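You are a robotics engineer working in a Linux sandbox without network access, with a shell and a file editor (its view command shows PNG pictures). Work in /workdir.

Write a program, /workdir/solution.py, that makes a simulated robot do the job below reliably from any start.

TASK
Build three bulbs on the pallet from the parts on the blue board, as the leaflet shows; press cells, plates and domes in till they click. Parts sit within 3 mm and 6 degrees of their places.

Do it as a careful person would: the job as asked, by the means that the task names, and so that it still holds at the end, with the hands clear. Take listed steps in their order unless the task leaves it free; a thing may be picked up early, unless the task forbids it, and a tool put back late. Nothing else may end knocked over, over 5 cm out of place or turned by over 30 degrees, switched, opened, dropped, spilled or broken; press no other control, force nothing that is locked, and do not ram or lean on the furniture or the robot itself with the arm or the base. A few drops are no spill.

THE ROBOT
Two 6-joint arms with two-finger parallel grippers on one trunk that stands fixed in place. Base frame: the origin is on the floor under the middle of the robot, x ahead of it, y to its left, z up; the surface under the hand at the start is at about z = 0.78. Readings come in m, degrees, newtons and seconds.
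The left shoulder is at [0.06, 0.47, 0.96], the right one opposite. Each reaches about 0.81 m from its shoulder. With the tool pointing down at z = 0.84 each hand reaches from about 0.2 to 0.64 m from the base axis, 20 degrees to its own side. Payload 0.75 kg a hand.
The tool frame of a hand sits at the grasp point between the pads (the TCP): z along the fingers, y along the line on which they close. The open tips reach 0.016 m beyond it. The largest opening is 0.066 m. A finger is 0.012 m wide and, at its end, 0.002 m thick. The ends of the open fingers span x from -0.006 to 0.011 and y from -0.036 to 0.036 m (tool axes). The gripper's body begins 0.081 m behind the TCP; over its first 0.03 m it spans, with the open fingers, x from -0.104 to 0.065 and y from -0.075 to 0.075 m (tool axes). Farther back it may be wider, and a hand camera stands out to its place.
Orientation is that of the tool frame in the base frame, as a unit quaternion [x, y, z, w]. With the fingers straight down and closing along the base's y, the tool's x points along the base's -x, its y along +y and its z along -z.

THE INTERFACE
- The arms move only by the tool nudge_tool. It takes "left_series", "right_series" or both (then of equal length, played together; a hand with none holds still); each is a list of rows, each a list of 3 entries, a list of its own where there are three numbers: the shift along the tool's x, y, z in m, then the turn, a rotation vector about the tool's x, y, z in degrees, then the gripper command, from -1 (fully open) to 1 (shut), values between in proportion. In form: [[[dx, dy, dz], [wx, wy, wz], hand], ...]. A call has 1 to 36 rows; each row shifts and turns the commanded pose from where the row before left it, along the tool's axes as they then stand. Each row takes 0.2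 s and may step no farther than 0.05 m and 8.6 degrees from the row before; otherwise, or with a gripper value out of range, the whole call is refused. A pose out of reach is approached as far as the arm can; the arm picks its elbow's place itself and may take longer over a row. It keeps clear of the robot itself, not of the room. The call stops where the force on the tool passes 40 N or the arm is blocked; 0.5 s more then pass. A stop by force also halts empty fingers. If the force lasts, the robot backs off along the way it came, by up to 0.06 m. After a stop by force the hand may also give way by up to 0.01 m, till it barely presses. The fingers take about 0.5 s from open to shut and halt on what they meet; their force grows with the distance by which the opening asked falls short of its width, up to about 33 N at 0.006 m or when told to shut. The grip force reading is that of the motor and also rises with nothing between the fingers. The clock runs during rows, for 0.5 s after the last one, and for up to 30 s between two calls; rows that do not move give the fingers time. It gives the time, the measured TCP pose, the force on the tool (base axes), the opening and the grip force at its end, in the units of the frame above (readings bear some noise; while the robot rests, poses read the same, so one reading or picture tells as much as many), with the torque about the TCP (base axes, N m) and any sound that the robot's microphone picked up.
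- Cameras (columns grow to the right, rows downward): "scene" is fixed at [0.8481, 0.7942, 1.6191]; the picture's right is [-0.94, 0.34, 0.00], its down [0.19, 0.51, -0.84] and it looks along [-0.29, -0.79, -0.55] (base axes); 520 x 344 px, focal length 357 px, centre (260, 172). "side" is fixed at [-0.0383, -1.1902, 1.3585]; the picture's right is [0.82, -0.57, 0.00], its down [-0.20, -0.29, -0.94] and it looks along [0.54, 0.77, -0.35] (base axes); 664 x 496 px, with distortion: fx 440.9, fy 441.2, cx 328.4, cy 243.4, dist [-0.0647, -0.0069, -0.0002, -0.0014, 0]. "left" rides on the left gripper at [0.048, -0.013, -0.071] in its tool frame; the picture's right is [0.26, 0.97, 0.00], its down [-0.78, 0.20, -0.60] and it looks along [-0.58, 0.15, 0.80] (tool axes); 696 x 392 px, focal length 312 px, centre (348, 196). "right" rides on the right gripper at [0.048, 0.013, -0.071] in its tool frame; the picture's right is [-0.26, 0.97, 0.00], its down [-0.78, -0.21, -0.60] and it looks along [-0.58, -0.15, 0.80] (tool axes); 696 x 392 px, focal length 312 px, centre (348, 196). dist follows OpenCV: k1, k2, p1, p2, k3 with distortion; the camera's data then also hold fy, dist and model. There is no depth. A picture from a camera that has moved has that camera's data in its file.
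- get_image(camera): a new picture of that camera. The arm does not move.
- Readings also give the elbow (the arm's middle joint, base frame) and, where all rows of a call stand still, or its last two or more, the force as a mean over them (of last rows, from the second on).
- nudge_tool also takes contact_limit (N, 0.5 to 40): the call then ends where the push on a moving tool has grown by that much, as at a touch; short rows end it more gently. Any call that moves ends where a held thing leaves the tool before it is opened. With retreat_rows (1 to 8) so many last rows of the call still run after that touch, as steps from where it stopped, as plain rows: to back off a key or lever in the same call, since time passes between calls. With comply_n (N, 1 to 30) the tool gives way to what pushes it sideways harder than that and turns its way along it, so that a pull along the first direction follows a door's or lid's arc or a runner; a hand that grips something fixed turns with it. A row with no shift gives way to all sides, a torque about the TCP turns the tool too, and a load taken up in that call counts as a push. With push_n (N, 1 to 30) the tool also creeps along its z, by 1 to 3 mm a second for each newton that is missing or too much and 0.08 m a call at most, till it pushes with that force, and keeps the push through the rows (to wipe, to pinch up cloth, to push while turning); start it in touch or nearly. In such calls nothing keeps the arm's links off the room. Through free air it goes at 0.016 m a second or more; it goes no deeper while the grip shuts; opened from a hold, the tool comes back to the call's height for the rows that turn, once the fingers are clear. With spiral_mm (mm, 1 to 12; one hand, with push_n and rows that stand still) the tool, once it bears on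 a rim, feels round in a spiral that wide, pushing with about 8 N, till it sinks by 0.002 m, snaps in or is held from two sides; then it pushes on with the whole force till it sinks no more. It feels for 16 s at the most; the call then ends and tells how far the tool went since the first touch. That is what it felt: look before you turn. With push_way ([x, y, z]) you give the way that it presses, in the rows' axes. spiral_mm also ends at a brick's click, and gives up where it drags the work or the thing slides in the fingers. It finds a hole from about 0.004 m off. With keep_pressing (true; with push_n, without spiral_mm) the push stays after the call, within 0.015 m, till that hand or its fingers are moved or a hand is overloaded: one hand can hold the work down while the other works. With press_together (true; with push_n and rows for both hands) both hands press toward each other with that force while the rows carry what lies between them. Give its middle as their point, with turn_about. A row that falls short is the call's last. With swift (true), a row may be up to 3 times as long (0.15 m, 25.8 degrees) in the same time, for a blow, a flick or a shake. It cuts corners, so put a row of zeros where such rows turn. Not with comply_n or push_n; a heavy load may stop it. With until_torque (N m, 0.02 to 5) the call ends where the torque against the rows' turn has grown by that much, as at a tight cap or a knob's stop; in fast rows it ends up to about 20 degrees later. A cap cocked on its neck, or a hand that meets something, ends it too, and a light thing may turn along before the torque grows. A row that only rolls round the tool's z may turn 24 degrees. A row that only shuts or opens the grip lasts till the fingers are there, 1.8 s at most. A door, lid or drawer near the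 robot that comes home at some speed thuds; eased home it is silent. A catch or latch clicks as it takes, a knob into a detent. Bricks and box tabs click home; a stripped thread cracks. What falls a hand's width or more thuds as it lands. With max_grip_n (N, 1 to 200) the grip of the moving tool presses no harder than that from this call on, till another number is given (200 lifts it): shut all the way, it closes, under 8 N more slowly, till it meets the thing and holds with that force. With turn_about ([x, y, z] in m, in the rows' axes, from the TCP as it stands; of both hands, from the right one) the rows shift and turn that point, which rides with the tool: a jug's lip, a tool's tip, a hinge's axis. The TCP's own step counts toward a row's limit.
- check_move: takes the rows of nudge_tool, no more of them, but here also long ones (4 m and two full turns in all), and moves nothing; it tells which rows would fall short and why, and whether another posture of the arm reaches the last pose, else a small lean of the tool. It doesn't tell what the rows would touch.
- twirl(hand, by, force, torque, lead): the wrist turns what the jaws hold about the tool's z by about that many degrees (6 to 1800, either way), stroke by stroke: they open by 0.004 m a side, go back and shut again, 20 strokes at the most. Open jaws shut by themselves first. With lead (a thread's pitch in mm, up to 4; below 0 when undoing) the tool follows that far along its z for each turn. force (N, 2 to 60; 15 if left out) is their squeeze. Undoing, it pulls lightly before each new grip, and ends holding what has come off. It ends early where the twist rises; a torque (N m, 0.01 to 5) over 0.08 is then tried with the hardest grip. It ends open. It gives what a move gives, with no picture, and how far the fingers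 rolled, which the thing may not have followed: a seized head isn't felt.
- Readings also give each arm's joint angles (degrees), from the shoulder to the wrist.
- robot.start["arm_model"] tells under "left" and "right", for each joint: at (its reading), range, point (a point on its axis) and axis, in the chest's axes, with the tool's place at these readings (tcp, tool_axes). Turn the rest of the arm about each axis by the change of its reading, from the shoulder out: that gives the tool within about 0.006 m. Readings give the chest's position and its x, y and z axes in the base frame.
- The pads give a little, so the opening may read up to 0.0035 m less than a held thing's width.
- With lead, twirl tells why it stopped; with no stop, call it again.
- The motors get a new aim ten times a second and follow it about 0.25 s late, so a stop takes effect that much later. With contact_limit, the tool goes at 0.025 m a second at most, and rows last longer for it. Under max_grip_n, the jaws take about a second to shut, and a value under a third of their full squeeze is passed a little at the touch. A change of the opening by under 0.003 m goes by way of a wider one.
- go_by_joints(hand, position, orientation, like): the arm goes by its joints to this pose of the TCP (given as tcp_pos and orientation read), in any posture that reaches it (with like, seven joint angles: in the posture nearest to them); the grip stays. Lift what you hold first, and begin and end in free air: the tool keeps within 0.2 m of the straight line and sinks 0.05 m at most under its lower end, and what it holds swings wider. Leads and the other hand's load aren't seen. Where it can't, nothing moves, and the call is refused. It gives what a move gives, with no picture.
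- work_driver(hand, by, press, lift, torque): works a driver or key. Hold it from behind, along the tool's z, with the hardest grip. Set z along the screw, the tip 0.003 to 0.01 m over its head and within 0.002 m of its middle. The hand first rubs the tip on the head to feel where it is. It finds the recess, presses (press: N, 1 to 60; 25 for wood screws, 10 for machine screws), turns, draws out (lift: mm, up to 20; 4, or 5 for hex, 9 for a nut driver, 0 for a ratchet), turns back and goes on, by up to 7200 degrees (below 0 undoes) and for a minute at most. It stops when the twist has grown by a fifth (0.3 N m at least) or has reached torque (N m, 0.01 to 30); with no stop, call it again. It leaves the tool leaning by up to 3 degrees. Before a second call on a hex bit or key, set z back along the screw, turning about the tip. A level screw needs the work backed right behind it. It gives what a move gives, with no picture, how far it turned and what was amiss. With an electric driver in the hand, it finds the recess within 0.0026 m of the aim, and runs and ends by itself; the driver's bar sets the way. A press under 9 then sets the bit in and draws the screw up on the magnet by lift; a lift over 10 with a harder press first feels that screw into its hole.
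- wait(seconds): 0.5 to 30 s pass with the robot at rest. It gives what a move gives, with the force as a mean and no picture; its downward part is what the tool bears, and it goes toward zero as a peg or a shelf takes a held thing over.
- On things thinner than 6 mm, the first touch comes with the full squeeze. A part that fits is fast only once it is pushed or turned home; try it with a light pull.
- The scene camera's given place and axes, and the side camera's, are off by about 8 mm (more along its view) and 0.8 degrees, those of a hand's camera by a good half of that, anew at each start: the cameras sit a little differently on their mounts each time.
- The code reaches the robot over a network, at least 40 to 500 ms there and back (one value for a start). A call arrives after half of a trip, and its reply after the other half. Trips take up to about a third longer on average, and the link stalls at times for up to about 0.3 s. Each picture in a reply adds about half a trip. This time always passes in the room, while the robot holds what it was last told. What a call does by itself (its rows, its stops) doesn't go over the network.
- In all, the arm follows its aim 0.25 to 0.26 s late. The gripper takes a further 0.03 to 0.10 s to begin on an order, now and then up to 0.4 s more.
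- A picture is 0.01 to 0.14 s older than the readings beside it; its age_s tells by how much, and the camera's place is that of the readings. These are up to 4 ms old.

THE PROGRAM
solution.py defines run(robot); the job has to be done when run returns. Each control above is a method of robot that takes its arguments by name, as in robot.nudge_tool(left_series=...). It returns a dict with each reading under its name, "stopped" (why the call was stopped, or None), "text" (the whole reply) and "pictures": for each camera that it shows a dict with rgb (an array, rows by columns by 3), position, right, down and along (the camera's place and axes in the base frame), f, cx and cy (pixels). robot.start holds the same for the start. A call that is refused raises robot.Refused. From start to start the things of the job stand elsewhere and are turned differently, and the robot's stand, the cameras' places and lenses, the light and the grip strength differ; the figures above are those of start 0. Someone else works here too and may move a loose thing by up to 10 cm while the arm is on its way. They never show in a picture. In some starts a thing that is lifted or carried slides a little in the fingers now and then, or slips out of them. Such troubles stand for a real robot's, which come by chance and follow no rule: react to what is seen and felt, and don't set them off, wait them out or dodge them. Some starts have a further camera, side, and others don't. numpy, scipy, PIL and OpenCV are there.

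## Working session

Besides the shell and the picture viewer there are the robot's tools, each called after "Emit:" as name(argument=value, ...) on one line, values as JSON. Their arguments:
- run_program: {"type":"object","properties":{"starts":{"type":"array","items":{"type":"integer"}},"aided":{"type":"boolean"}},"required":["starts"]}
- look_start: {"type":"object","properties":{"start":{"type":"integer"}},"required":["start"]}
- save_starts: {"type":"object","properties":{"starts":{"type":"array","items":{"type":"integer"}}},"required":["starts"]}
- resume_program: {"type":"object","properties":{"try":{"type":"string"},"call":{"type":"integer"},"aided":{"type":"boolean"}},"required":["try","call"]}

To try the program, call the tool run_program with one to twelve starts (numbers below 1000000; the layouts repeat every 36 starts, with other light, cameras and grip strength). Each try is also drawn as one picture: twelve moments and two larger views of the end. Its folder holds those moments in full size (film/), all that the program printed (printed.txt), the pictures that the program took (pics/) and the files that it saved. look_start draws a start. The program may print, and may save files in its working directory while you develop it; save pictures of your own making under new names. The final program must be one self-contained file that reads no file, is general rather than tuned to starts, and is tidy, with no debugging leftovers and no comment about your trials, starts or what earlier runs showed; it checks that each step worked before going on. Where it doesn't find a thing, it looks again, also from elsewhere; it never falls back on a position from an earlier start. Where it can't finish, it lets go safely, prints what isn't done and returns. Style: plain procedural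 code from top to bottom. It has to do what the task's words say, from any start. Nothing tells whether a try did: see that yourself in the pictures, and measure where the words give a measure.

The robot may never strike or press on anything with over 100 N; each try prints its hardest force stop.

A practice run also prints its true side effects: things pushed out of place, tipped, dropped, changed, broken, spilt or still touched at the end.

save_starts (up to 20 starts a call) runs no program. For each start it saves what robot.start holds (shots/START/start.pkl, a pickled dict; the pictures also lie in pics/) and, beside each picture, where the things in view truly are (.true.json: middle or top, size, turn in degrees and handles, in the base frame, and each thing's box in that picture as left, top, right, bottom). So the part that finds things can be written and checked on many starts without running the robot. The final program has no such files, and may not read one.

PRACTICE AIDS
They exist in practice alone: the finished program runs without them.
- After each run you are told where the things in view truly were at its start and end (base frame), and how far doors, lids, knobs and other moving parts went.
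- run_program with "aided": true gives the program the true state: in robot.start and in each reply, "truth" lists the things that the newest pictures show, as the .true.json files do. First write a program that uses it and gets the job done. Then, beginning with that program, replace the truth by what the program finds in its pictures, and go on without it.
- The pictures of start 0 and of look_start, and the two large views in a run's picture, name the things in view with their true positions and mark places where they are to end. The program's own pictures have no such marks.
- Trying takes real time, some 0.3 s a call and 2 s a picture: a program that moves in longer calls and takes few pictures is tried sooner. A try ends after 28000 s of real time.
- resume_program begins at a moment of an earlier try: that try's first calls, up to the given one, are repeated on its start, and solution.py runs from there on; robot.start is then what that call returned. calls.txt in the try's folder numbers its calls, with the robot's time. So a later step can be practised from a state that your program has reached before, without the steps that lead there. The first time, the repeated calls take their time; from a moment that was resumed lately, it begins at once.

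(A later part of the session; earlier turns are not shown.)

```bash
cd /workdir; wc -l src/*.py; cat src/3_parts.py
```

```text
  383 src/1_base.py
  310 src/2_cam.py
  389 src/3_parts.py
  281 src/4_plan.py
  239 src/5_go.py
  288 src/6_do.py
   92 src/7_run.py
 1982 total
# ---------------------------------------------------------------- the parts' shapes

KINDS = ("housing", "cell", "plate", "dome")

# Each part is a turned body: its (radius, height) from the foot up, in mm.
PROFILES = {
    "housing": [(11.8, 0), (11.9, 8.3), (15.4, 8.5), (16.9, 20), (18.3, 27), (19.7, 33), (21.5, 39.5), (23.7, 46),
                (26.4, 52.5), (29.45, 59), (31.95, 64.5), (33.05, 67.5), (33.45, 71.9)],
    "cell": [(8.8, 1.1), (9.1, 1.7), (9.1, 20.6), (11, 20.7), (11, 24.7), (9.1, 24.8), (9.1, 64.7), (8.3, 65.5)],
    "plate": [(29.85, 0.4), (29.85, 1.4), (5.3, 1.6), (5.3, 15)],
    "dome": [(30, 0), (30, 3.4), (32.9, 3.5), (33.1, 8.2), (32.4, 14.1), (30.4, 20), (27.4, 25.9), (23.3, 30.8),
             (18.2, 34.8), (12.6, 38), (6.4, 39.9), (1, 40.6)]}
# Further edges on them: radius, height, the way in which the part's colour fades, the way they face.
MARKS = {
    "housing": [(33.45, 71.9, 1, 0, 0, 1), (31.45, 71.9, -1, 0, 0, 1), (10, 0, -1, 0, 0, -1)],
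    "cell": [(11, 20.7, 0, 1, 1, 0), (9.1, 24.8, 1, -1, 1, 0), (9.2, 52.2, 0, 1, 1, 0), (9.2, 58.6, 0, -1, 1, 0)],
    "plate": [(5.3, 1.6, -1, 1, 1, 0)],
    "dome": []}
# The heights at which a part's outline has another colour than the part.
OFF_COLOUR = {"housing": [], "cell": [(19.5, 26), (51.5, 59.3)], "plate": [(1.55, 16)], "dome": []}
COLOUR = {"housing": "white", "cell": "blue", "plate": "white", "dome": "white"}
DOME_CENTRE = 0.008 * UP
# The inside of a housing: heights, and the radii there.
BORE = ((0.011, 0.042, 0.058, 0.0649, 0.065), (0.0125, 0.02, 0.026, 0.026, 0.031))
CONTRAST = {"white": 0.27, "blue": 0.6}
# By how many pixels a bright thing's blurred outline lies outside the true one.
GLARE = {"white": 0.4, "blue": 0.0}
# The share of a part's outline that lies on edges in good pictures.
USUAL_SUPPORT = {"housing": 0.78, "cell": 0.62, "plate": 0.88, "dome": 0.86}


def build_shape(kind):
    corners = np.array([(0, PROFILES[kind][0][1])] + PROFILES[kind] + [(0, PROFILES[kind][-1][1])], float) / 1000
    spans = np.diff(corners, axis=0)
    normals = unit(spans[:, ::-1] * [1, -1])
    sides = [np.r_[start + share * span, normal] for start, span, normal in zip(corners, spans, normals)
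             for count in [int(span[1] / 0.0025)] for share in (np.arange(count) + 0.5) / max(count, 1)]
    return {"corners": corners[1:-1], "normals": normals, "sides": np.array(sides), "height": corners[-1, 1],
            "radius": corners[:, 0].max(), "middle": UP * corners[-1, 1] / 2,
            "discs": np.r_[corners[1:-1], np.array(sides)[:, :2]],
            "marks": np.array(MARKS[kind], float).reshape(-1, 6) * [0.001, 0.001, 1, 1, 1, 1]}


SHAPES = {kind: build_shape(kind) for kind in KINDS}


def revolved(pairs, ways):
    """Points or directions from their (outward, upward) parts and level outward ways."""
    return pairs[..., :1] * ways + pairs[..., 1:2] * UP


def outline(kind, eye):
    """The edges of a part as seen from a point in its own frame: points on them, and there
    the normals of the planes through edge and eye, on the side where the part's colour fades."""
    shape = SHAPES[kind]
    ways = spokes(60 if shape["radius"] > 0.02 else 28)
    rings = revolved(shape["corners"][:, None], ways)
    below, above = [revolved(normals[:, None], ways) for normals in (shape["normals"][:-1], shape["normals"][1:])]
    under, over = [((eye - rings) * faces).sum(-1, keepdims=True) for faces in (below, above)]
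    turning = (under * over < 0)[..., 0]
    sides = shape["sides"]
    cosines = (sides[:, 0] - sides[:, 3] / sides[:, 2] * (eye[2] - sides[:, 1])) / (np.hypot(*eye[:2]) + 1e-9)
    sides, swing = sides[abs(cosines) < 1], np.arccos(cosines[abs(cosines) < 1])
    angles = np.arctan2(eye[1], eye[0]) + np.r_[swing, -swing]
    sides, grazed = np.r_[sides, sides], np.stack([np.cos(angles), np.sin(angles), 0 * angles], -1)
    points = np.r_[rings[turning], revolved(sides[:, :2], grazed)]
    planes = np.r_[(abs(over) * below + abs(under) * above)[turning], revolved(sides[:, 2:], grazed)]
    keep = ~covered(shape, points, eye, behind=True)
    for low, high in OFF_COLOUR[kind]:
        keep &= (points[:, 2] < low / 1000) | (points[:, 2] > high / 1000)
    marks, fading, facing = [revolved(shape["marks"][:, None, k:k + 2], ways).reshape(-1, 3) for k in (0, 2, 4)]
    across = unit(np.cross(eye - marks, np.cross(UP, marks)))
    across *= np.sign((across * fading).sum(1, keepdims=True))
    shown = ((unit(eye - marks) * facing).sum(1) > 0.15) & ~covered(shape, marks, eye, behind=False)
    return np.r_[points[keep], marks[shown]], np.r_[unit(planes[keep]), across[shown]]


def covered(shape, points, eye, behind):
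    """Which lines of sight pass through the body before these points, or also behind them."""
    rays = eye - points
    shares = (shape["discs"][:, 1] - points[:, 2:]) / np.where(abs(rays[:, 2:]) < 1e-6, 1e-6, rays[:, 2:])
    radii = np.hypot(points[:, :1] + shares * rays[:, :1], points[:, 1:2] + shares * rays[:, 1:2])
    return ((radii < shape["discs"][:, 0] - 0.0003) & (behind | (shares > 1e-3)) & (shares < 1)).any(1)


def surface(kind, count=16):
    """Points all over a part, in its own frame."""
    return revolved(SHAPES[kind]["discs"][:, None], spokes(count)).reshape(-1, 3)


def gap_to_part(part, points):
    """About how far points are from a part; below zero inside it."""
    local = apply(inverse(part["pose"]), points)
    out, up = np.hypot(local[..., 0], local[..., 1]), local[..., 2]
    radii, heights = SHAPES[part["kind"]]["corners"].T
    beside = out - np.interp(up, heights, radii)
< truncated lines 162-172 >
...turn apply(part["pose"], SHAPES[part["kind"]]["middle"])


def tilt(frame):
    return angle_between(frame[:3, 2], UP)


# ---------------------------------------------------------------- fitting parts to pictures

def board_colour(views):
    """The colour of the board in one camera: the measure for its other colours."""
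    xs, ys = np.meshgrid(np.linspace(-0.11, 0.11, 30), np.linspace(-0.37, 0.37, 90))
    grid = np.stack([xs, ys, np.full_like(xs, BOARD_Z)], -1)
    colours = [sample(view["rgb"], project(view, grid))[sample(view["free"], project(view, grid)) > 0]
               for view in views]
    return np.median(np.vstack(colours), axis=0)


def add_colours(view, board):
    """Keep how white and how cell-blue a picture is, measured by the board's colour, and the masks
    of what is white, of what is green and of what has one of a cell's colours."""
    red, green, blue = np.moveaxis((smooth(view) / board).astype(np.float32), 2, 0)
    view.update(white=0.25 * red + 0.16 * blue, blue=blue - red)
    is_green = green > 1.2 * np.maximum(red, blue)
    view["masks"] = {"white": (view["white"] > 0.42) & (blue < 0.72 * red), "green": is_green,
                     "blue": ((red < 0.6 * blue) | is_green) & (np.maximum(green, blue) > 0.3)}


def seen_outline(kind, place, view):
    """A part's outline in a picture: points, their planes' normals, pixels, and normals in the picture."""
    points, planes = outline(kind, apply(inverse(place), view["frame"][:3, 3]))
    points, planes = apply(place, points), planes @ place[:3, :3].T
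    return points, planes, project(view, points), unit(planes @ view["frame"][:3, :2])


def edge_evidence(kind, place, pivot, view, reach):
    """For each point of a part's outline in a picture: by how many pixels it misses an edge,
    whether there is one, and how the miss grows as the part shifts and turns about the pivot."""
    frame, free = view["frame"], view["free"]
    points, planes, pixels, normals = seen_outline(kind, place, view)
    depths = (points - frame[:3, 3]) @ frame[:3, 2]
    seen = (sample(free, pixels + 2 * normals) * sample(free, pixels - 2 * normals) > 0) & (depths > 0.03)
    if not seen.any():
        return NO_EVIDENCE
    points, planes, pixels, normals = points[seen], planes[seen], pixels[seen], normals[seen]
    edges, found = seek_edges(view[COLOUR[kind]], free, pixels, normals, reach, 0.15 * CONTRAST[COLOUR[kind]])
    gains = view["f"] / depths[seen] / length(planes @ frame[:3, :2])
    return (((pixels - edges) * normals).sum(1) + GLARE[COLOUR[kind]], found,
            gains[:, None] * np.c_[planes, np.radians(np.cross(points - apply(place, pivot), planes))])


def fit_part(kind, guess, views, reaches, sizes=(0.01, 0.01, 0.01, 15, 15, 15), pivot=None):
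    """Move a part from a guess, which is good to about these sizes, onto the edges in the pictures.
    Gives the part, with the number of outline points in view and the share that lie on edges."""
    pivot = SHAPES[kind]["middle"] if pivot is None else pivot
    start = guess @ pose(pivot)
    current, stiffness = start, 1 / np.array(sizes, float) ** 2
    for reach in reaches:
        place = current @ pose(-pivot)
        evidence = [NO_EVIDENCE] + [edge_evidence(kind, place, pivot, view, reach) for view in views]
        misses, found, jacobian = map(np.concatenate, zip(*evidence))
        weights = found * trust(misses, 1.5 * reach) / max(1.0, reach / 3) ** 2
        normal = np.diag(stiffness) + jacobian.T @ (weights[:, None] * jacobian)
        pull = stiffness * step_between(current, start) - jacobian.T @ (weights * misses)
        current = nudged(current, np.linalg.solve(normal, pull))
    allowed = np.maximum(1.2, 0.0006 * length(jacobian[:, :3]))
    return {"kind": kind, "pose": current @ pose(-pivot), "seen": len(misses),
            "support": float((found * np.exp(-(misses / allowed) ** 2)).sum() / max(len(misses), 1))}


def views_of(views, place, radius=0.03):
    """The pictures that show some of the surroundings of a place, those that show most first."""
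    ring = circle(place, radius, 12)
    shown = [sample(view["free"], project(view, ring)).mean() / length(view["frame"][:3, 3] - place)
             for view in views]
    return [views[k] for k in np.argsort(shown)[::-1] if shown[k] > 0.5]


# ---------------------------------------------------------------- finding parts

WORK_AREA = ((-0.16, 0.29), (-0.55, 0.56))

# How parts show from above: kind, the heights and the two radii of a ring that has the part's colour
# from all sides, and the ways to lie there as (tilt, height of the middle, number of directions).
SIGNS = [("housing", (0.852, 0.86), (0.026, 0.033), [(0, 0.821, 1)]),
         ("cell", (0.792, 0.805, 0.825), (0.0, 0.009),
          [(0, 0.8123, 1), (0, 0.8203, 1), (45, 0.81, 20), (90, 0.793, 20)]),
         ("plate", (0.783, 0.791, 0.799), (0.012, 0.03), [(0, 0.801, 1), (29, 0.806, 8)]),
         ("dome", (0.79, 0.802, 0.815), (0.0, 0.033), [(0, 0.808, 1), (180, 0.806, 1)]),
         ("housing", (0.797, 0.81), (0.0, 0.024), [(75, 0.806, 20), (180, 0.821, 1)])]


def colour_share(views, masks, points):
    """For each point, the share of the pictures that show it in which it lies on the mask."""
    votes, seen = 0.0, 0.0
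    for view, mask in zip(views, masks):
        pixels = project(view, points)
        free = sample(view["free"], pixels)
        votes, seen = votes + sample(mask.view(np.uint8), pixels) * free, seen + free
    return votes / (seen + 0.1)


def likely_spots(views, masks, heights, radii):
    """The middles of rings that lie on the masks from all sides, with little of them around."""
    cell = 0.003
    grid = np.stack(np.meshgrid(*[np.arange(*span, cell) for span in WORK_AREA], heights, indexing="ij"), -1)
    votes = (colour_share(views, masks, grid) ** 2).astype(np.float32)
    distance = cell * np.hypot(*np.mgrid[-16:17, -16:17])
    ring, around = (distance >= radii[0]) & (distance <= radii[1]), abs(distance - radii[1] - 0.007) < 0.005
    strength = cv2.filter2D(votes, -1, ring / ring.sum() - around / around.sum(), borderType=cv2.BORDER_CONSTANT)
    level, strength = strength.argmax(2), strength.max(2)
    peaks = np.argwhere((strength == ndimage.maximum_filter(strength, 7)) & (strength > 0.15))
    return [grid[i, j, level[i, j]] for i, j in sorted(peaks, key=lambda peak: -strength[tuple(peak)])]


def flipped(frame, about):
    return frame @ turned_about(about, [180, 0, 0])


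def merit(part):
    """How sure it is that a fitted part is there: about 1 for a real one."""
    likely = 0.8 if tilt(part["pose"]) > 120 and part["kind"] != "dome" else 1.0
    return likely * part["support"] / USUAL_SUPPORT[part["kind"]] * part["seen"] / (part["seen"] + 10)


def is_resting(part):
    """Whether a part is at a height where something bears it. A dome on its crown looks like one that floats."""
    points = apply(part["pose"], surface(part["kind"]))
    if part["kind"] == "dome":
        return abs(points[:, 2].min() - np.median(ground(points))) < 0.016
    return MAT_Z - 0.007 < points[:, 2].min() < PALLET_Z + 0.012


def shows_capacitor(part, views):
    points = apply(part["pose"], np.vstack([circle(UP * height, 0.0045, 8) for height in (0.004, 0.008, 0.012)]))
    return colour_share(views, [view["white"] < 0.5 for view in views], points).mean() > 0.3


def slid_into_place(kind, guess, views, span):
    """The guess slid to where the part's colour fades most across its outline, and how much it does."""
    steps = np.arange(-span, span + 0.001, 0.0025)
    shifts = np.stack(np.meshgrid(steps, steps, [0.0]), -1).reshape(-1, 3)
    centre = apply(guess, SHAPES[kind]["middle"])
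    fading, count = 0.0, 10.0
    for view in views:
        pixels, normals = [column[::3] for column in seen_outline(kind, guess, view)[2:]]
        pixels = pixels + (project(view, centre + shifts) - project(view, centre))[:, None]
        inner, outer = pixels - 2.5 * normals, pixels + 2.5 * normals
        free = sample(view["free"], inner) * sample(view["free"], outer)
        fall = sample(view[COLOUR[kind]], inner) - sample(view[COLOUR[kind]], outer)
        fading = fading + (np.clip(fall / CONTRAST[COLOUR[kind]], -0.3, 1) * free).sum(1)
        count = count + free.sum(1)
    return (fading / count).max(), shifted(guess, shifts[np.argmax(fading / count)])


def face_circuit_board(part, views):
    """Spin a cell's frame so that its x points to the green circuit board on its side."""
    masks = [view["masks"]["green"] for view in views]
    board = np.array([(0.0105, y, z) for y in (-0.006, 0, 0.006) for z in (0.032, 0.04, 0.046, 0.06, 0.065, 0.07)])
    frames = [part["pose"] @ pose(rotation=turn([0, 0, spin])) for spin in range(0, 360, 10)]
    green = colour_share(views, masks, np.array([apply(frame, board) for frame in frames])).mean(1)
    part.update(pose=frames[np.argmax(ndimage.uniform_filter1d(green, 5, mode="wrap"))], sided=True)


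def ground(points):
    """The height of the mat, the board or the holder under each point."""
    tops = [np.where(length(points[:, :2] - xy) < radius, top, MAT_Z) for xy, radius, top in HOLDERS]
    return np.max(tops + [np.where(on_board(points), BOARD_Z, MAT_Z)], axis=0)


def laid_to_rest(part):
    """A dome's outline tells only roughly how it leans; it lies as low as the ground under its rim allows."""
    if part["kind"] == "dome":
        centre = apply(part["pose"], DOME_CENTRE)
        rim = revolved(SHAPES["dome"]["corners"][[0, 2], None], spokes(90)).reshape(-1, 3)
        falls = (np.linspace(0, 0.4, 21)[:, None, None] * spokes(36)).reshape(-1, 3)
        axis = UP + falls[np.argmin((ground(centre + rim) - rim[:, 2] + falls @ rim.T).max(1))]
        if angle_between(axis, part["pose"][:3, 2]) < 11:
            part["pose"] = pose(centre, turn_onto(UP, axis)) @ pose(-DOME_CENTRE)
    return part


def best_fit(kind, spot, ways, views):
    """The best fit of a part that stands or lies in one of these ways near a spot."""
    guesses = []
    for lean, height, count in ways:
        frames = [pose([*spot[:2], height], turn([0, 0, yaw]) @ turn([0, lean, 0])) @ pose(-SHAPES[kind]["middle"])
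                  for yaw in np.arange(count) * 360 / count]
        slid = [slid_into_place(kind, frame, views[:5], 0.03 if count > 1 else 0.01) for frame in frames]
        guesses += [guess for _, guess in sorted(slid, key=lambda pair: pair[0])[-2:]]
    parts = [fit_part(kind, guess, views, reaches)
             for guess in guesses for reaches in ((9, 7, 5, 3, 2, 2), (4, 3, 2, 2))]
    part = max(parts, key=lambda part: merit(part) * is_resting(part))
    if kind == "plate" and not shows_capacitor(part, views):
        part["pose"] = flipped(part["pose"], 0.0009 * UP)
    if kind == "cell":
        face_circuit_board(part, views)
    return laid_to_rest(dict(part, views=views))


def overlap(one, other):
    """Whether two parts would be in the same place."""
    reach = sum(0.006 if part["kind"] == "cell" else 0.02 for part in (one, other))
    ends = [apply(part["pose"], np.linspace(0.3, 1.7, 5)[:, None] * SHAPES[part["kind"]]["middle"])[:, :2]
            for part in (one, other)]
    return length(ends[0][:, None] - ends[1]).min() < reach


def is_vacant(job, spot, parts):
    """Whether neither a fixed thing nor one of these parts stands over a spot."""
    return gaps(dict(job, parts=[]), np.array([[*spot[:2], 0.815]]))[0] > 0 and all(
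        length((spot - middle(part))[:2]) > SHAPES[part["kind"]]["radius"] for part in parts)


def find_parts(job, views, wanted, known):
    """The parts that the pictures seem to show beside the known ones, the surest first.
    The search for a kind ends once the wanted number of them is sure."""
    found = []
    for kind, heights, radii, ways in SIGNS:
        masks, tries = [view["masks"][COLOUR[kind]] for view in views], 0
        for spot in likely_spots(views, masks, heights, radii) if wanted[kind] else []:
            sure = apart([part for part in found if merit(part) > 0.85], known)
            if tries == 10 or sum(part["kind"] == kind for part in sure) >= wanted[kind]:
                break
            near = views_of(views, spot)[:8]
            if near and is_vacant(job, spot, sure + known):
                part, tries = best_fit(kind, spot, ways, near), tries + 1
                coloured = colour_share(views, masks, apply(part["pose"], surface(kind))).mean()
                if merit(part) > 0.4 and is_resting(part) and coloured > 0.3:
                    found.append(part)
    return apart(found, known)


def apart(parts, known):
    """Those of the parts that have their place to themselves, or are the surest there."""
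    kept = []
    for part in sorted(parts, key=merit, reverse=True):
        if not any(overlap(part, other) for other in kept + known):
            kept.append(part)
    return kept


# ---------------------------------------------------------------- the leaflet

LEAFLET_HALF, LEAFLET_LEAN = 0.21, 27.0


def leaflet_pose(x, y, yaw):
    """The pose of the middle of the leaflet's foot; z runs up its face and x into it."""
    return pose([x, y, MAT_Z], turn([0, 0, yaw]) @ turn([0, LEAFLET_LEAN, 0]))


def gap_to_box(points, low, high):
    beyond = [np.maximum(low[k] - points[..., k], points[..., k] - high[k]) for k in range(3)]
    return np.maximum(np.maximum(beyond[0], beyond[1]), beyond[2])


def gap_to_leaflet(leaflet, points):
    return gap_to_box(apply(inverse(leaflet), points), (0, -LEAFLET_HALF, -0.1), (0.2, LEAFLET_HALF, 0.3))


def contrast_across(views, points, outwards):
    """How much whiter the pictures are on the inner side of these points than on the outer."""
    total = 0.0
    for view in views:
        inner, outer = [project(view, points + sense * 0.002 * outwards) for sense in (-1, 1)]
        fall = np.clip(sample(view["white"], inner) - sample(view["white"], outer), -0.1, 0.3)
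        total = total + (fall * sample(view["free"], inner) * sample(view["free"], outer)).sum(-1)
    return total


def find_leaflet(views):
    along, up = np.linspace(-LEAFLET_HALF, LEAFLET_HALF, 40), np.linspace(0, 0.2, 20)
    points = np.array([(0, y, 0) for y in along] + [(0, side * LEAFLET_HALF, z) for side in (-1, 1) for z in up])
    outwards = np.array([(-0.7, 0, -0.7)] * 40 + [(0, -1, 0)] * 20 + [(0, 1, 0)] * 20)
    best = np.array([0.16, 0.0, 0.0])
    for reach, count in (((0.05, 0, 8), (41, 1, 21)), ((0, 0.15, 0), (1, 101, 1)), ((0.003, 0.004, 0.5), (7, 7, 5))):
        guesses = best + np.stack(np.meshgrid(*map(np.linspace, -np.array(reach), reach, count)), -1).reshape(-1, 3)
        frames = [leaflet_pose(*guess) for guess in guesses]
        scores = contrast_across(views, np.array([apply(frame, points) for frame in frames]),
                                 np.array([outwards @ frame[:3, :3].T for frame in frames]))
        best = guesses[np.argmax(scores)]
    return leaflet_pose(*best)
```

```bash
cd /workdir; cat src/5_go.py; cat src/7_run.py
```

```text
# ---------------------------------------------------------------- getting about

def crossing(arm, start, end):
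    """Readings on the straight way between two, with the wrist's joints turning evenly."""
    first, last = wrist_state(arm, start), wrist_state(arm, end)
    count = int(max(length(end[:3, 3] - start[:3, 3]) / 0.035, length(last[3:] - first[3:]) / 7)) + 2
    return [within_reach(arm, pose(place, tool_axes(arm, state)), 0.597)
            for place, state in zip(np.linspace(start[:3, 3], end[:3, 3], count), np.linspace(first, last, count))]


def carried_points(job, hand):
    """Points on the gripper and on what it holds, in the tool's frame."""
    held = job[hand]["held"]
    load = apply(held["pose"], surface(held["kind"], 8)) if held else np.zeros((0, 3))
    return np.r_[gripper_points(max(opening(job, hand), (1 - job[hand]["grip"]) * FULL_OPENING / 2)), load]


def travel(job, hand, target):
    """Rise, cross over as low as is safe and come down to the target. False if the arm was stopped."""
    arm = job[hand]
    ends = read_pose(job["reply"], hand), pose_to_read(arm, target)
    points, options = carried_points(job, hand), []
    for height in np.arange(min(end[2, 3] for end in ends), 1.12, 0.015):
        path = crossing(arm, *[shifted(end, UP * max(height - end[2, 3], 0)) for end in ends])
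        gap = gaps(job, np.array([apply(true_pose(arm, read), points) for read in path])).min()
        options.append((min(gap, 0.022) - 0.02 * height, path))
        if gap > 0.022:
            break
    path = max(options, key=lambda option: option[0])[1]
    return follow(job, hand, line(ends[0], path[0], 0.025) + path + path[-1:] + line(path[-1], ends[1], 0.018))


def park(job, hand):
    arm = job[hand]
    place = apply(arm["base"], arm["shoulder"] + [0.22, 0, 0.12])
    if length(tool_pose(job, hand)[:3, 3] - place) > 0.04:
        travel(job, hand, pose(place, pointing(outward(arm, place))))


def make_way_for(job, hand):
    park(job, HANDS[1 - HANDS.index(hand)])


# ---------------------------------------------------------------- looking

def viewing_pose(arm, target, distance, slant, yaw):
    """The tool's pose that shows the target just above the fingertips, seen at this slant."""
    axes = pointing(yaw, slant - 20)
    return pose(target - distance * pointing(yaw, slant)[:, 2] - axes @ arm["read_mount"][:3, 3], axes)


def viewing_poses(job, spots, height, count):
    """Poses of the hands, drawn anew each time, that together show these spots best and from all sides."""
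    random, options, gains = job["random"], [], []
    for hand in HANDS:
        arm = job[hand]
        for target in random.choice(spots, 12 * count + 150):
            slant, yaw = random.uniform(0, 40), 0.7 * outward(arm, target) + random.uniform(-50, 50)
            tool = viewing_pose(arm, target, height / np.cos(np.radians(slant)), slant, yaw)
            if strain(arm, tool) < 10 and gaps(job, apply(tool, gripper_points(FULL_OPENING)[::5])).min() > height / 6:
                view = dict(arm["lens"], frame=tool @ arm["mount"])
                rays = spots - view["frame"][:3, 3]
                sharpness = sample(view["free"], project(view, spots)) * (height / length(rays)) ** 3
                gains.append(sharpness[:, None, None] * (np.eye(3) - unit(rays)[:, :, None] * unit(rays)[:, None]))
                options.append((hand, tool))
    known, chosen = 0.1 * np.eye(3), []
    while options and len(chosen) < count:
        best = np.argmin((np.linalg.det(known + np.array(gains)) ** -0.15).sum(1))
        known = known + gains.pop(best)
        chosen.append(options.pop(best))
    return sorted(chosen, key=lambda option: (option[0], -option[1][1, 3]))


def overview_poses(job):
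    xs, ys = np.meshgrid(*[np.arange(*span, 0.05) for span in WORK_AREA])
    spots = np.stack([xs, ys, np.full_like(xs, 0.81)], -1).reshape(-1, 3)
    return viewing_poses(job, spots[gap_to_leaflet(job["leaflet"], spots) > 0], 0.33, 20)


def clear_of(view, parts):
    """The mask of the pixels that neither the fingers nor these parts hide."""
    hidden = np.zeros_like(view["free"])
    for part in parts:
        points = apply(part["pose"], surface(part["kind"]))
        if ((points - view["frame"][:3, 3]) @ view["frame"][:3, 2]).min() > 0.005:
            fill_hull(hidden, project(view, points))
    return view["free"] * (1 - cv2.dilate(hidden, np.ones((7, 7), np.uint8)))


def in_world(view, arm, held):
    return dict(held, pose=view["frame"] @ inverse(arm["mount"]) @ held["pose"])


def look(job, hand):
    """Take a picture with a hand's camera, and learn from the landmarks in it."""
    arm = job[hand]
    view = snapshot(job, hand)
    view["clear"] = clear_of(view, job["parts"] + ([in_world(view, arm, arm["held"])] if arm["held"] else []))
    allow_drift(arm, 0.0003, 0.03)
    learn_errors(arm, [view], np.r_[BOARD_MARKS, pallet_marks(job["pallet"])], (6, 4, 2))
    add_colours(view, arm["board"])
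    return view


def tour(job, poses, shoot=look):
    """Take a picture at each of these poses."""
    views = []
    for hand, tool in poses:
        make_way_for(job, hand)
        job[hand]["grip"] = -1.0
        travel(job, hand, tool)
        views.append(shoot(job, hand))
    return views


def look_closely(job, place):
    return tour(job, viewing_poses(job, np.r_[circle(place, 0.035, 8), [place + 0.035 * UP]], 0.2, 3))


# ---------------------------------------------------------------- taking stock

def follow_pallet(job, views):
    """Measure where the pallet stands on the board; what is seated on it has moved along."""
    pallet = job["pallet"]
    for reach in (9, 6, 4, 2):
        centre, normal, pull = apply(pallet, SOCKETS[1]), np.diag([4e4, 4e4, 0.1]), np.zeros(3)
        for view in views_of(views, centre, 0.1):
            misses, found, jacobian = landmark_misses(view, pallet_marks(pallet), reach)
            swing = np.r_[np.radians(cross(UP, view["frame"][:3, 3] - centre)), UP]
            jacobian, weights = np.c_[jacobian[:, :2], jacobian @ swing], found * trust(misses, reach)
            normal, pull = normal + jacobian.T @ (weights[:, None] * jacobian), pull + jacobian.T @ (weights * misses)
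        x, y, yaw = np.linalg.solve(normal, pull)
        pallet = shifted(turned_about(centre, yaw * UP) @ pallet, [x, y, 0])
    for part in seated(job):
        part["pose"] = pallet @ inverse(job["pallet"]) @ part["pose"]
    job["pallet"] = pallet


def is_in_seat(part, seat_pose):
    """A dome is nearly a ball, so only its centre counts."""
    point, lean = (DOME_CENTRE, 0) if part["kind"] == "dome" else (np.zeros(3), tilt(part["pose"]))
    miss = apply(part["pose"], point) - apply(seat_pose, point)
    return length(miss[:2]) < 0.004 and abs(miss[2]) < 0.004 and lean < 6


def peering_into(view, housing):
    """The picture with all of a housing masked out but what its mouth shows."""
    hidden = np.zeros_like(view["free"])
    fill_hull(hidden, project(view, apply(housing["pose"], surface("housing"))))
    fill_hull(hidden, project(view, apply(housing["pose"], circle(BORE[0][-2] * UP, BORE[1][-2], 24))), 0)
    return dict(view, free=view["free"] * (1 - hidden))


def fit_on_seat(job, kind, socket, views):
    """The best fit of a part that is in its seat in a bulb, or lies askew on it.
    Less is asked of a cell, whose circuit board hides much of what the housing's mouth shows."""
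    target = seat(job, kind, socket)["pose"]
    views = views_of(views, apply(target, SHAPES[kind]["middle"]))[:6]
    if kind == "cell":
        views = [peering_into(view, seat(job, "housing", socket)) for view in views]
    raised = shifted(target, (0.02 if kind == "cell" else 0.007) * UP)
    guesses = [target] + [raised @ turned_about(0.01 * UP, 15 * way) for way in spokes(8)]
    fits = [fit_part(kind, guess, views, reaches)
            for guess in guesses for reaches in ((10, 7, 5, 3, 2, 2), (4, 3, 2, 2))]
    part = dict(max(fits, key=merit), views=views)
    if kind == "cell":
        part["support"] *= 1.8 * part["seen"] / (part["seen"] + 40)
    if is_in_seat(part, target):
        part.update(pose=target, socket=socket, home=kind == "housing")
    return part


def take_stock(job, views, least):
    """Replace all that is known of the loose parts by what these pictures show with at least this merit."""
    wanted, due = {kind: 3 - len(seated(job, kind)) for kind in KINDS}, kind_due(job)
    found = [part for socket in open_sockets(job, due) for part in [fit_on_seat(job, due, socket, views)]
             if merit(part) > 0.65]
    found += [part for part in find_parts(job, views, wanted, seated(job) + found) if merit(part) > least]
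    job["parts"] = seated(job) + [part for kind in KINDS
                                  for part in [part for part in found if part["kind"] == kind][:wanted[kind]]]


def forget_missing_housings(job, views):
    """Count a socket as empty again if its housing, while still open, is no longer seen in it."""
    for socket in set(open_sockets(job, "plate")) - set(open_sockets(job, "housing")):
        fit = fit_on_seat(job, "housing", socket, views)
        if fit["seen"] > 200 and merit(fit) < 0.3:
            job["parts"] = [part for part in job["parts"] if part.get("socket") != socket]


def sort_out(job, views):
    """Take stock from an overview, and look more closely at what is unsure or may hide in a bulb."""
    follow_pallet(job, views)
    forget_missing_housings(job, views)
    take_stock(job, views, 0.4)
    due = kind_due(job)
    unsure = [part for kind in KINDS for part in loose(job, kind) if merit(part) < 0.75]
    if due and sum(merit(part) > 0.75 for part in loose(job, due)) < len(open_sockets(job, due)):
        unsure += [seat(job, due, socket) for socket in open_sockets(job, due)]
    if unsure:
        take_stock(job, views + [view for part in unsure for view in look_closely(job, middle(part))], 0.6)
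    job["in doubt"] = False


def survey(job):
    """Look over the whole work area anew, from other places than the last time."""
    sort_out(job, tour(job, overview_poses(job)))


def calibrate_hand(job, hand, poses):
    """Calibrate a hand on the board. Gives the pictures that it took, or none if it failed."""
    views = tour(job, [option for option in poses if option[0] == hand], snapshot)
    travel(job, hand, max(views, key=lambda view: (blueness(view) > 0.12).sum())["tool"])
    set_grip(job, hand, 0.0)
    views.append(snapshot(job, hand))
    if not calibrate(job[hand], views):
        return []
    job[hand]["board"] = board_colour(views)
    for view in views:
        add_colours(view, job[hand]["board"])
    return views


def set_up(job):
    """Find the board, calibrate both hands on it and find what is on it. False if the board is not found."""
    start = job["robot"].start
    scene = make_view(start["pictures"]["scene"], picture_pose(start["pictures"]["scene"]))
    board = find_board([scene] + [job[hand]["lens"] for hand in HANDS])
    for hand in HANDS:
        job[hand]["base"] = inverse(board)
    poses, overview = overview_poses(job), []
    for hand in HANDS:
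        views = calibrate_hand(job, hand, poses) or calibrate_hand(job, hand, overview_poses(job))
        if not views:
            return False
        overview += views
    job["leaflet"] = find_leaflet(overview)
    sort_out(job, overview)
    return True
# ---------------------------------------------------------------- the job

def do_next(job):
    """Do the next thing that is to be done. False if there is none, or no way to do it is found."""
    clicked = [part for part in seated(job) if part["home"] and part["kind"] != "housing"]
    if len(clicked) > max(job["clicks"], 0):
        clicked[-1]["home"] = False
    for part in seated(job):
        if not part["home"]:
            press_home(job, part)
            return True
    kind = kind_due(job)
    if kind is None:
        return False
    for socket in open_sockets(job, "cell"):
        if squatters(job, "cell", socket) and not job["in doubt"] and job["stirred"].count(socket) < 6:
            stir(job, squatters(job, "cell", socket)[0], socket)
            return True
    plan = None
    if not job["in doubt"] and loose(job, kind):
        plan = plan_rescue(job, kind) or plan_move(job, kind)
    if plan is None:
        job["surveys"] += 1
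        if job["surveys"] > 4:
            return False
        survey(job)
        return True
    make_way_for(job, plan["hand"])
    if pick_up(job, plan):
        job["surveys"] = 0
        put_down(job, plan)
    return True


def inspect(job):
    """Look at the finished bulbs and straighten those that stand askew. Gives the domes that are not seen in place."""
    doubtful = seated(job, "dome")
    for attempt in range(4):
        spots = np.vstack([circle(middle(dome), 0.03, 6) for dome in doubtful])
        views = tour(job, viewing_poses(job, spots, 0.2, 2 + len(doubtful)))
        fits = [(dome, fit_on_seat(job, "dome", dome["socket"], views)) for dome in doubtful]
        doubtful = [dome for dome, fit in fits if merit(fit) < 0.5 or "socket" not in fit]
        askew = [(dome, fit) for dome, fit in fits if merit(fit) > 0.5 and "socket" not in fit]
        if not doubtful or attempt == 3:
            break
        for dome, fit in askew:
            straighten(job, dome, apply(fit["pose"], DOME_CENTRE))
        doubtful = seated(job, "dome") if askew else doubtful
    return doubtful


def set_down_anywhere(job, hand):
    """Lower what a hand still holds till it rests on something, and let go."""
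    held = job[hand]["held"]
    drop = apply(held_pose(job, hand), surface(held["kind"]))[:, 2].min() - MAT_Z
    for down in np.arange(0, drop, 0.015):
        if not settle(job, hand, shifted(tool_pose(job, hand), -min(0.015, drop - down) * UP), FINGERTIP, -UP,
                      (0.01, 0.002), 3, free=False):
            break
    let_go(job, hand, held["grasp"]["release"])


def build(job):
    """Build the bulbs as far as can be. Gives what is not done."""
    if not set_up(job):
        return ["the board was not found"]
    for _ in range(60):
        if not do_next(job):
            break
    missing = [f"bulb {socket + 1} has no {kind} clicked in" for kind in KINDS for socket in range(3)
               if not any(part["socket"] == socket and part["home"] for part in seated(job, kind))]
    return missing or [f"bulb {dome['socket'] + 1} is not seen upright in its socket" for dome in inspect(job)]


def new_job(robot):
    return {"robot": robot, "reply": robot.start, "random": np.random.default_rng(0), "clicks": 0, "surveys": 0,
            "misses": 0, "in doubt": False, "parts": [], "failed": [], "pressed": [], "stirred": [],
            "pallet": np.eye(4), "leaflet": leaflet_pose(0.15, 0, 0),
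            **{hand: new_arm(robot.start, hand) for hand in HANDS}}


def run(robot):
    job = new_job(robot)
    try:
        undone = build(job)
    except robot.Refused as refusal:
        undone = [f"the work was broken off, as a move was refused ({refusal})"]
    for hand in HANDS:
        if job[hand]["held"]:
            set_down_anywhere(job, hand)
        park(job, hand)
    print("Not done: " + "; ".join(undone) if undone else "All three bulbs are built.")
```

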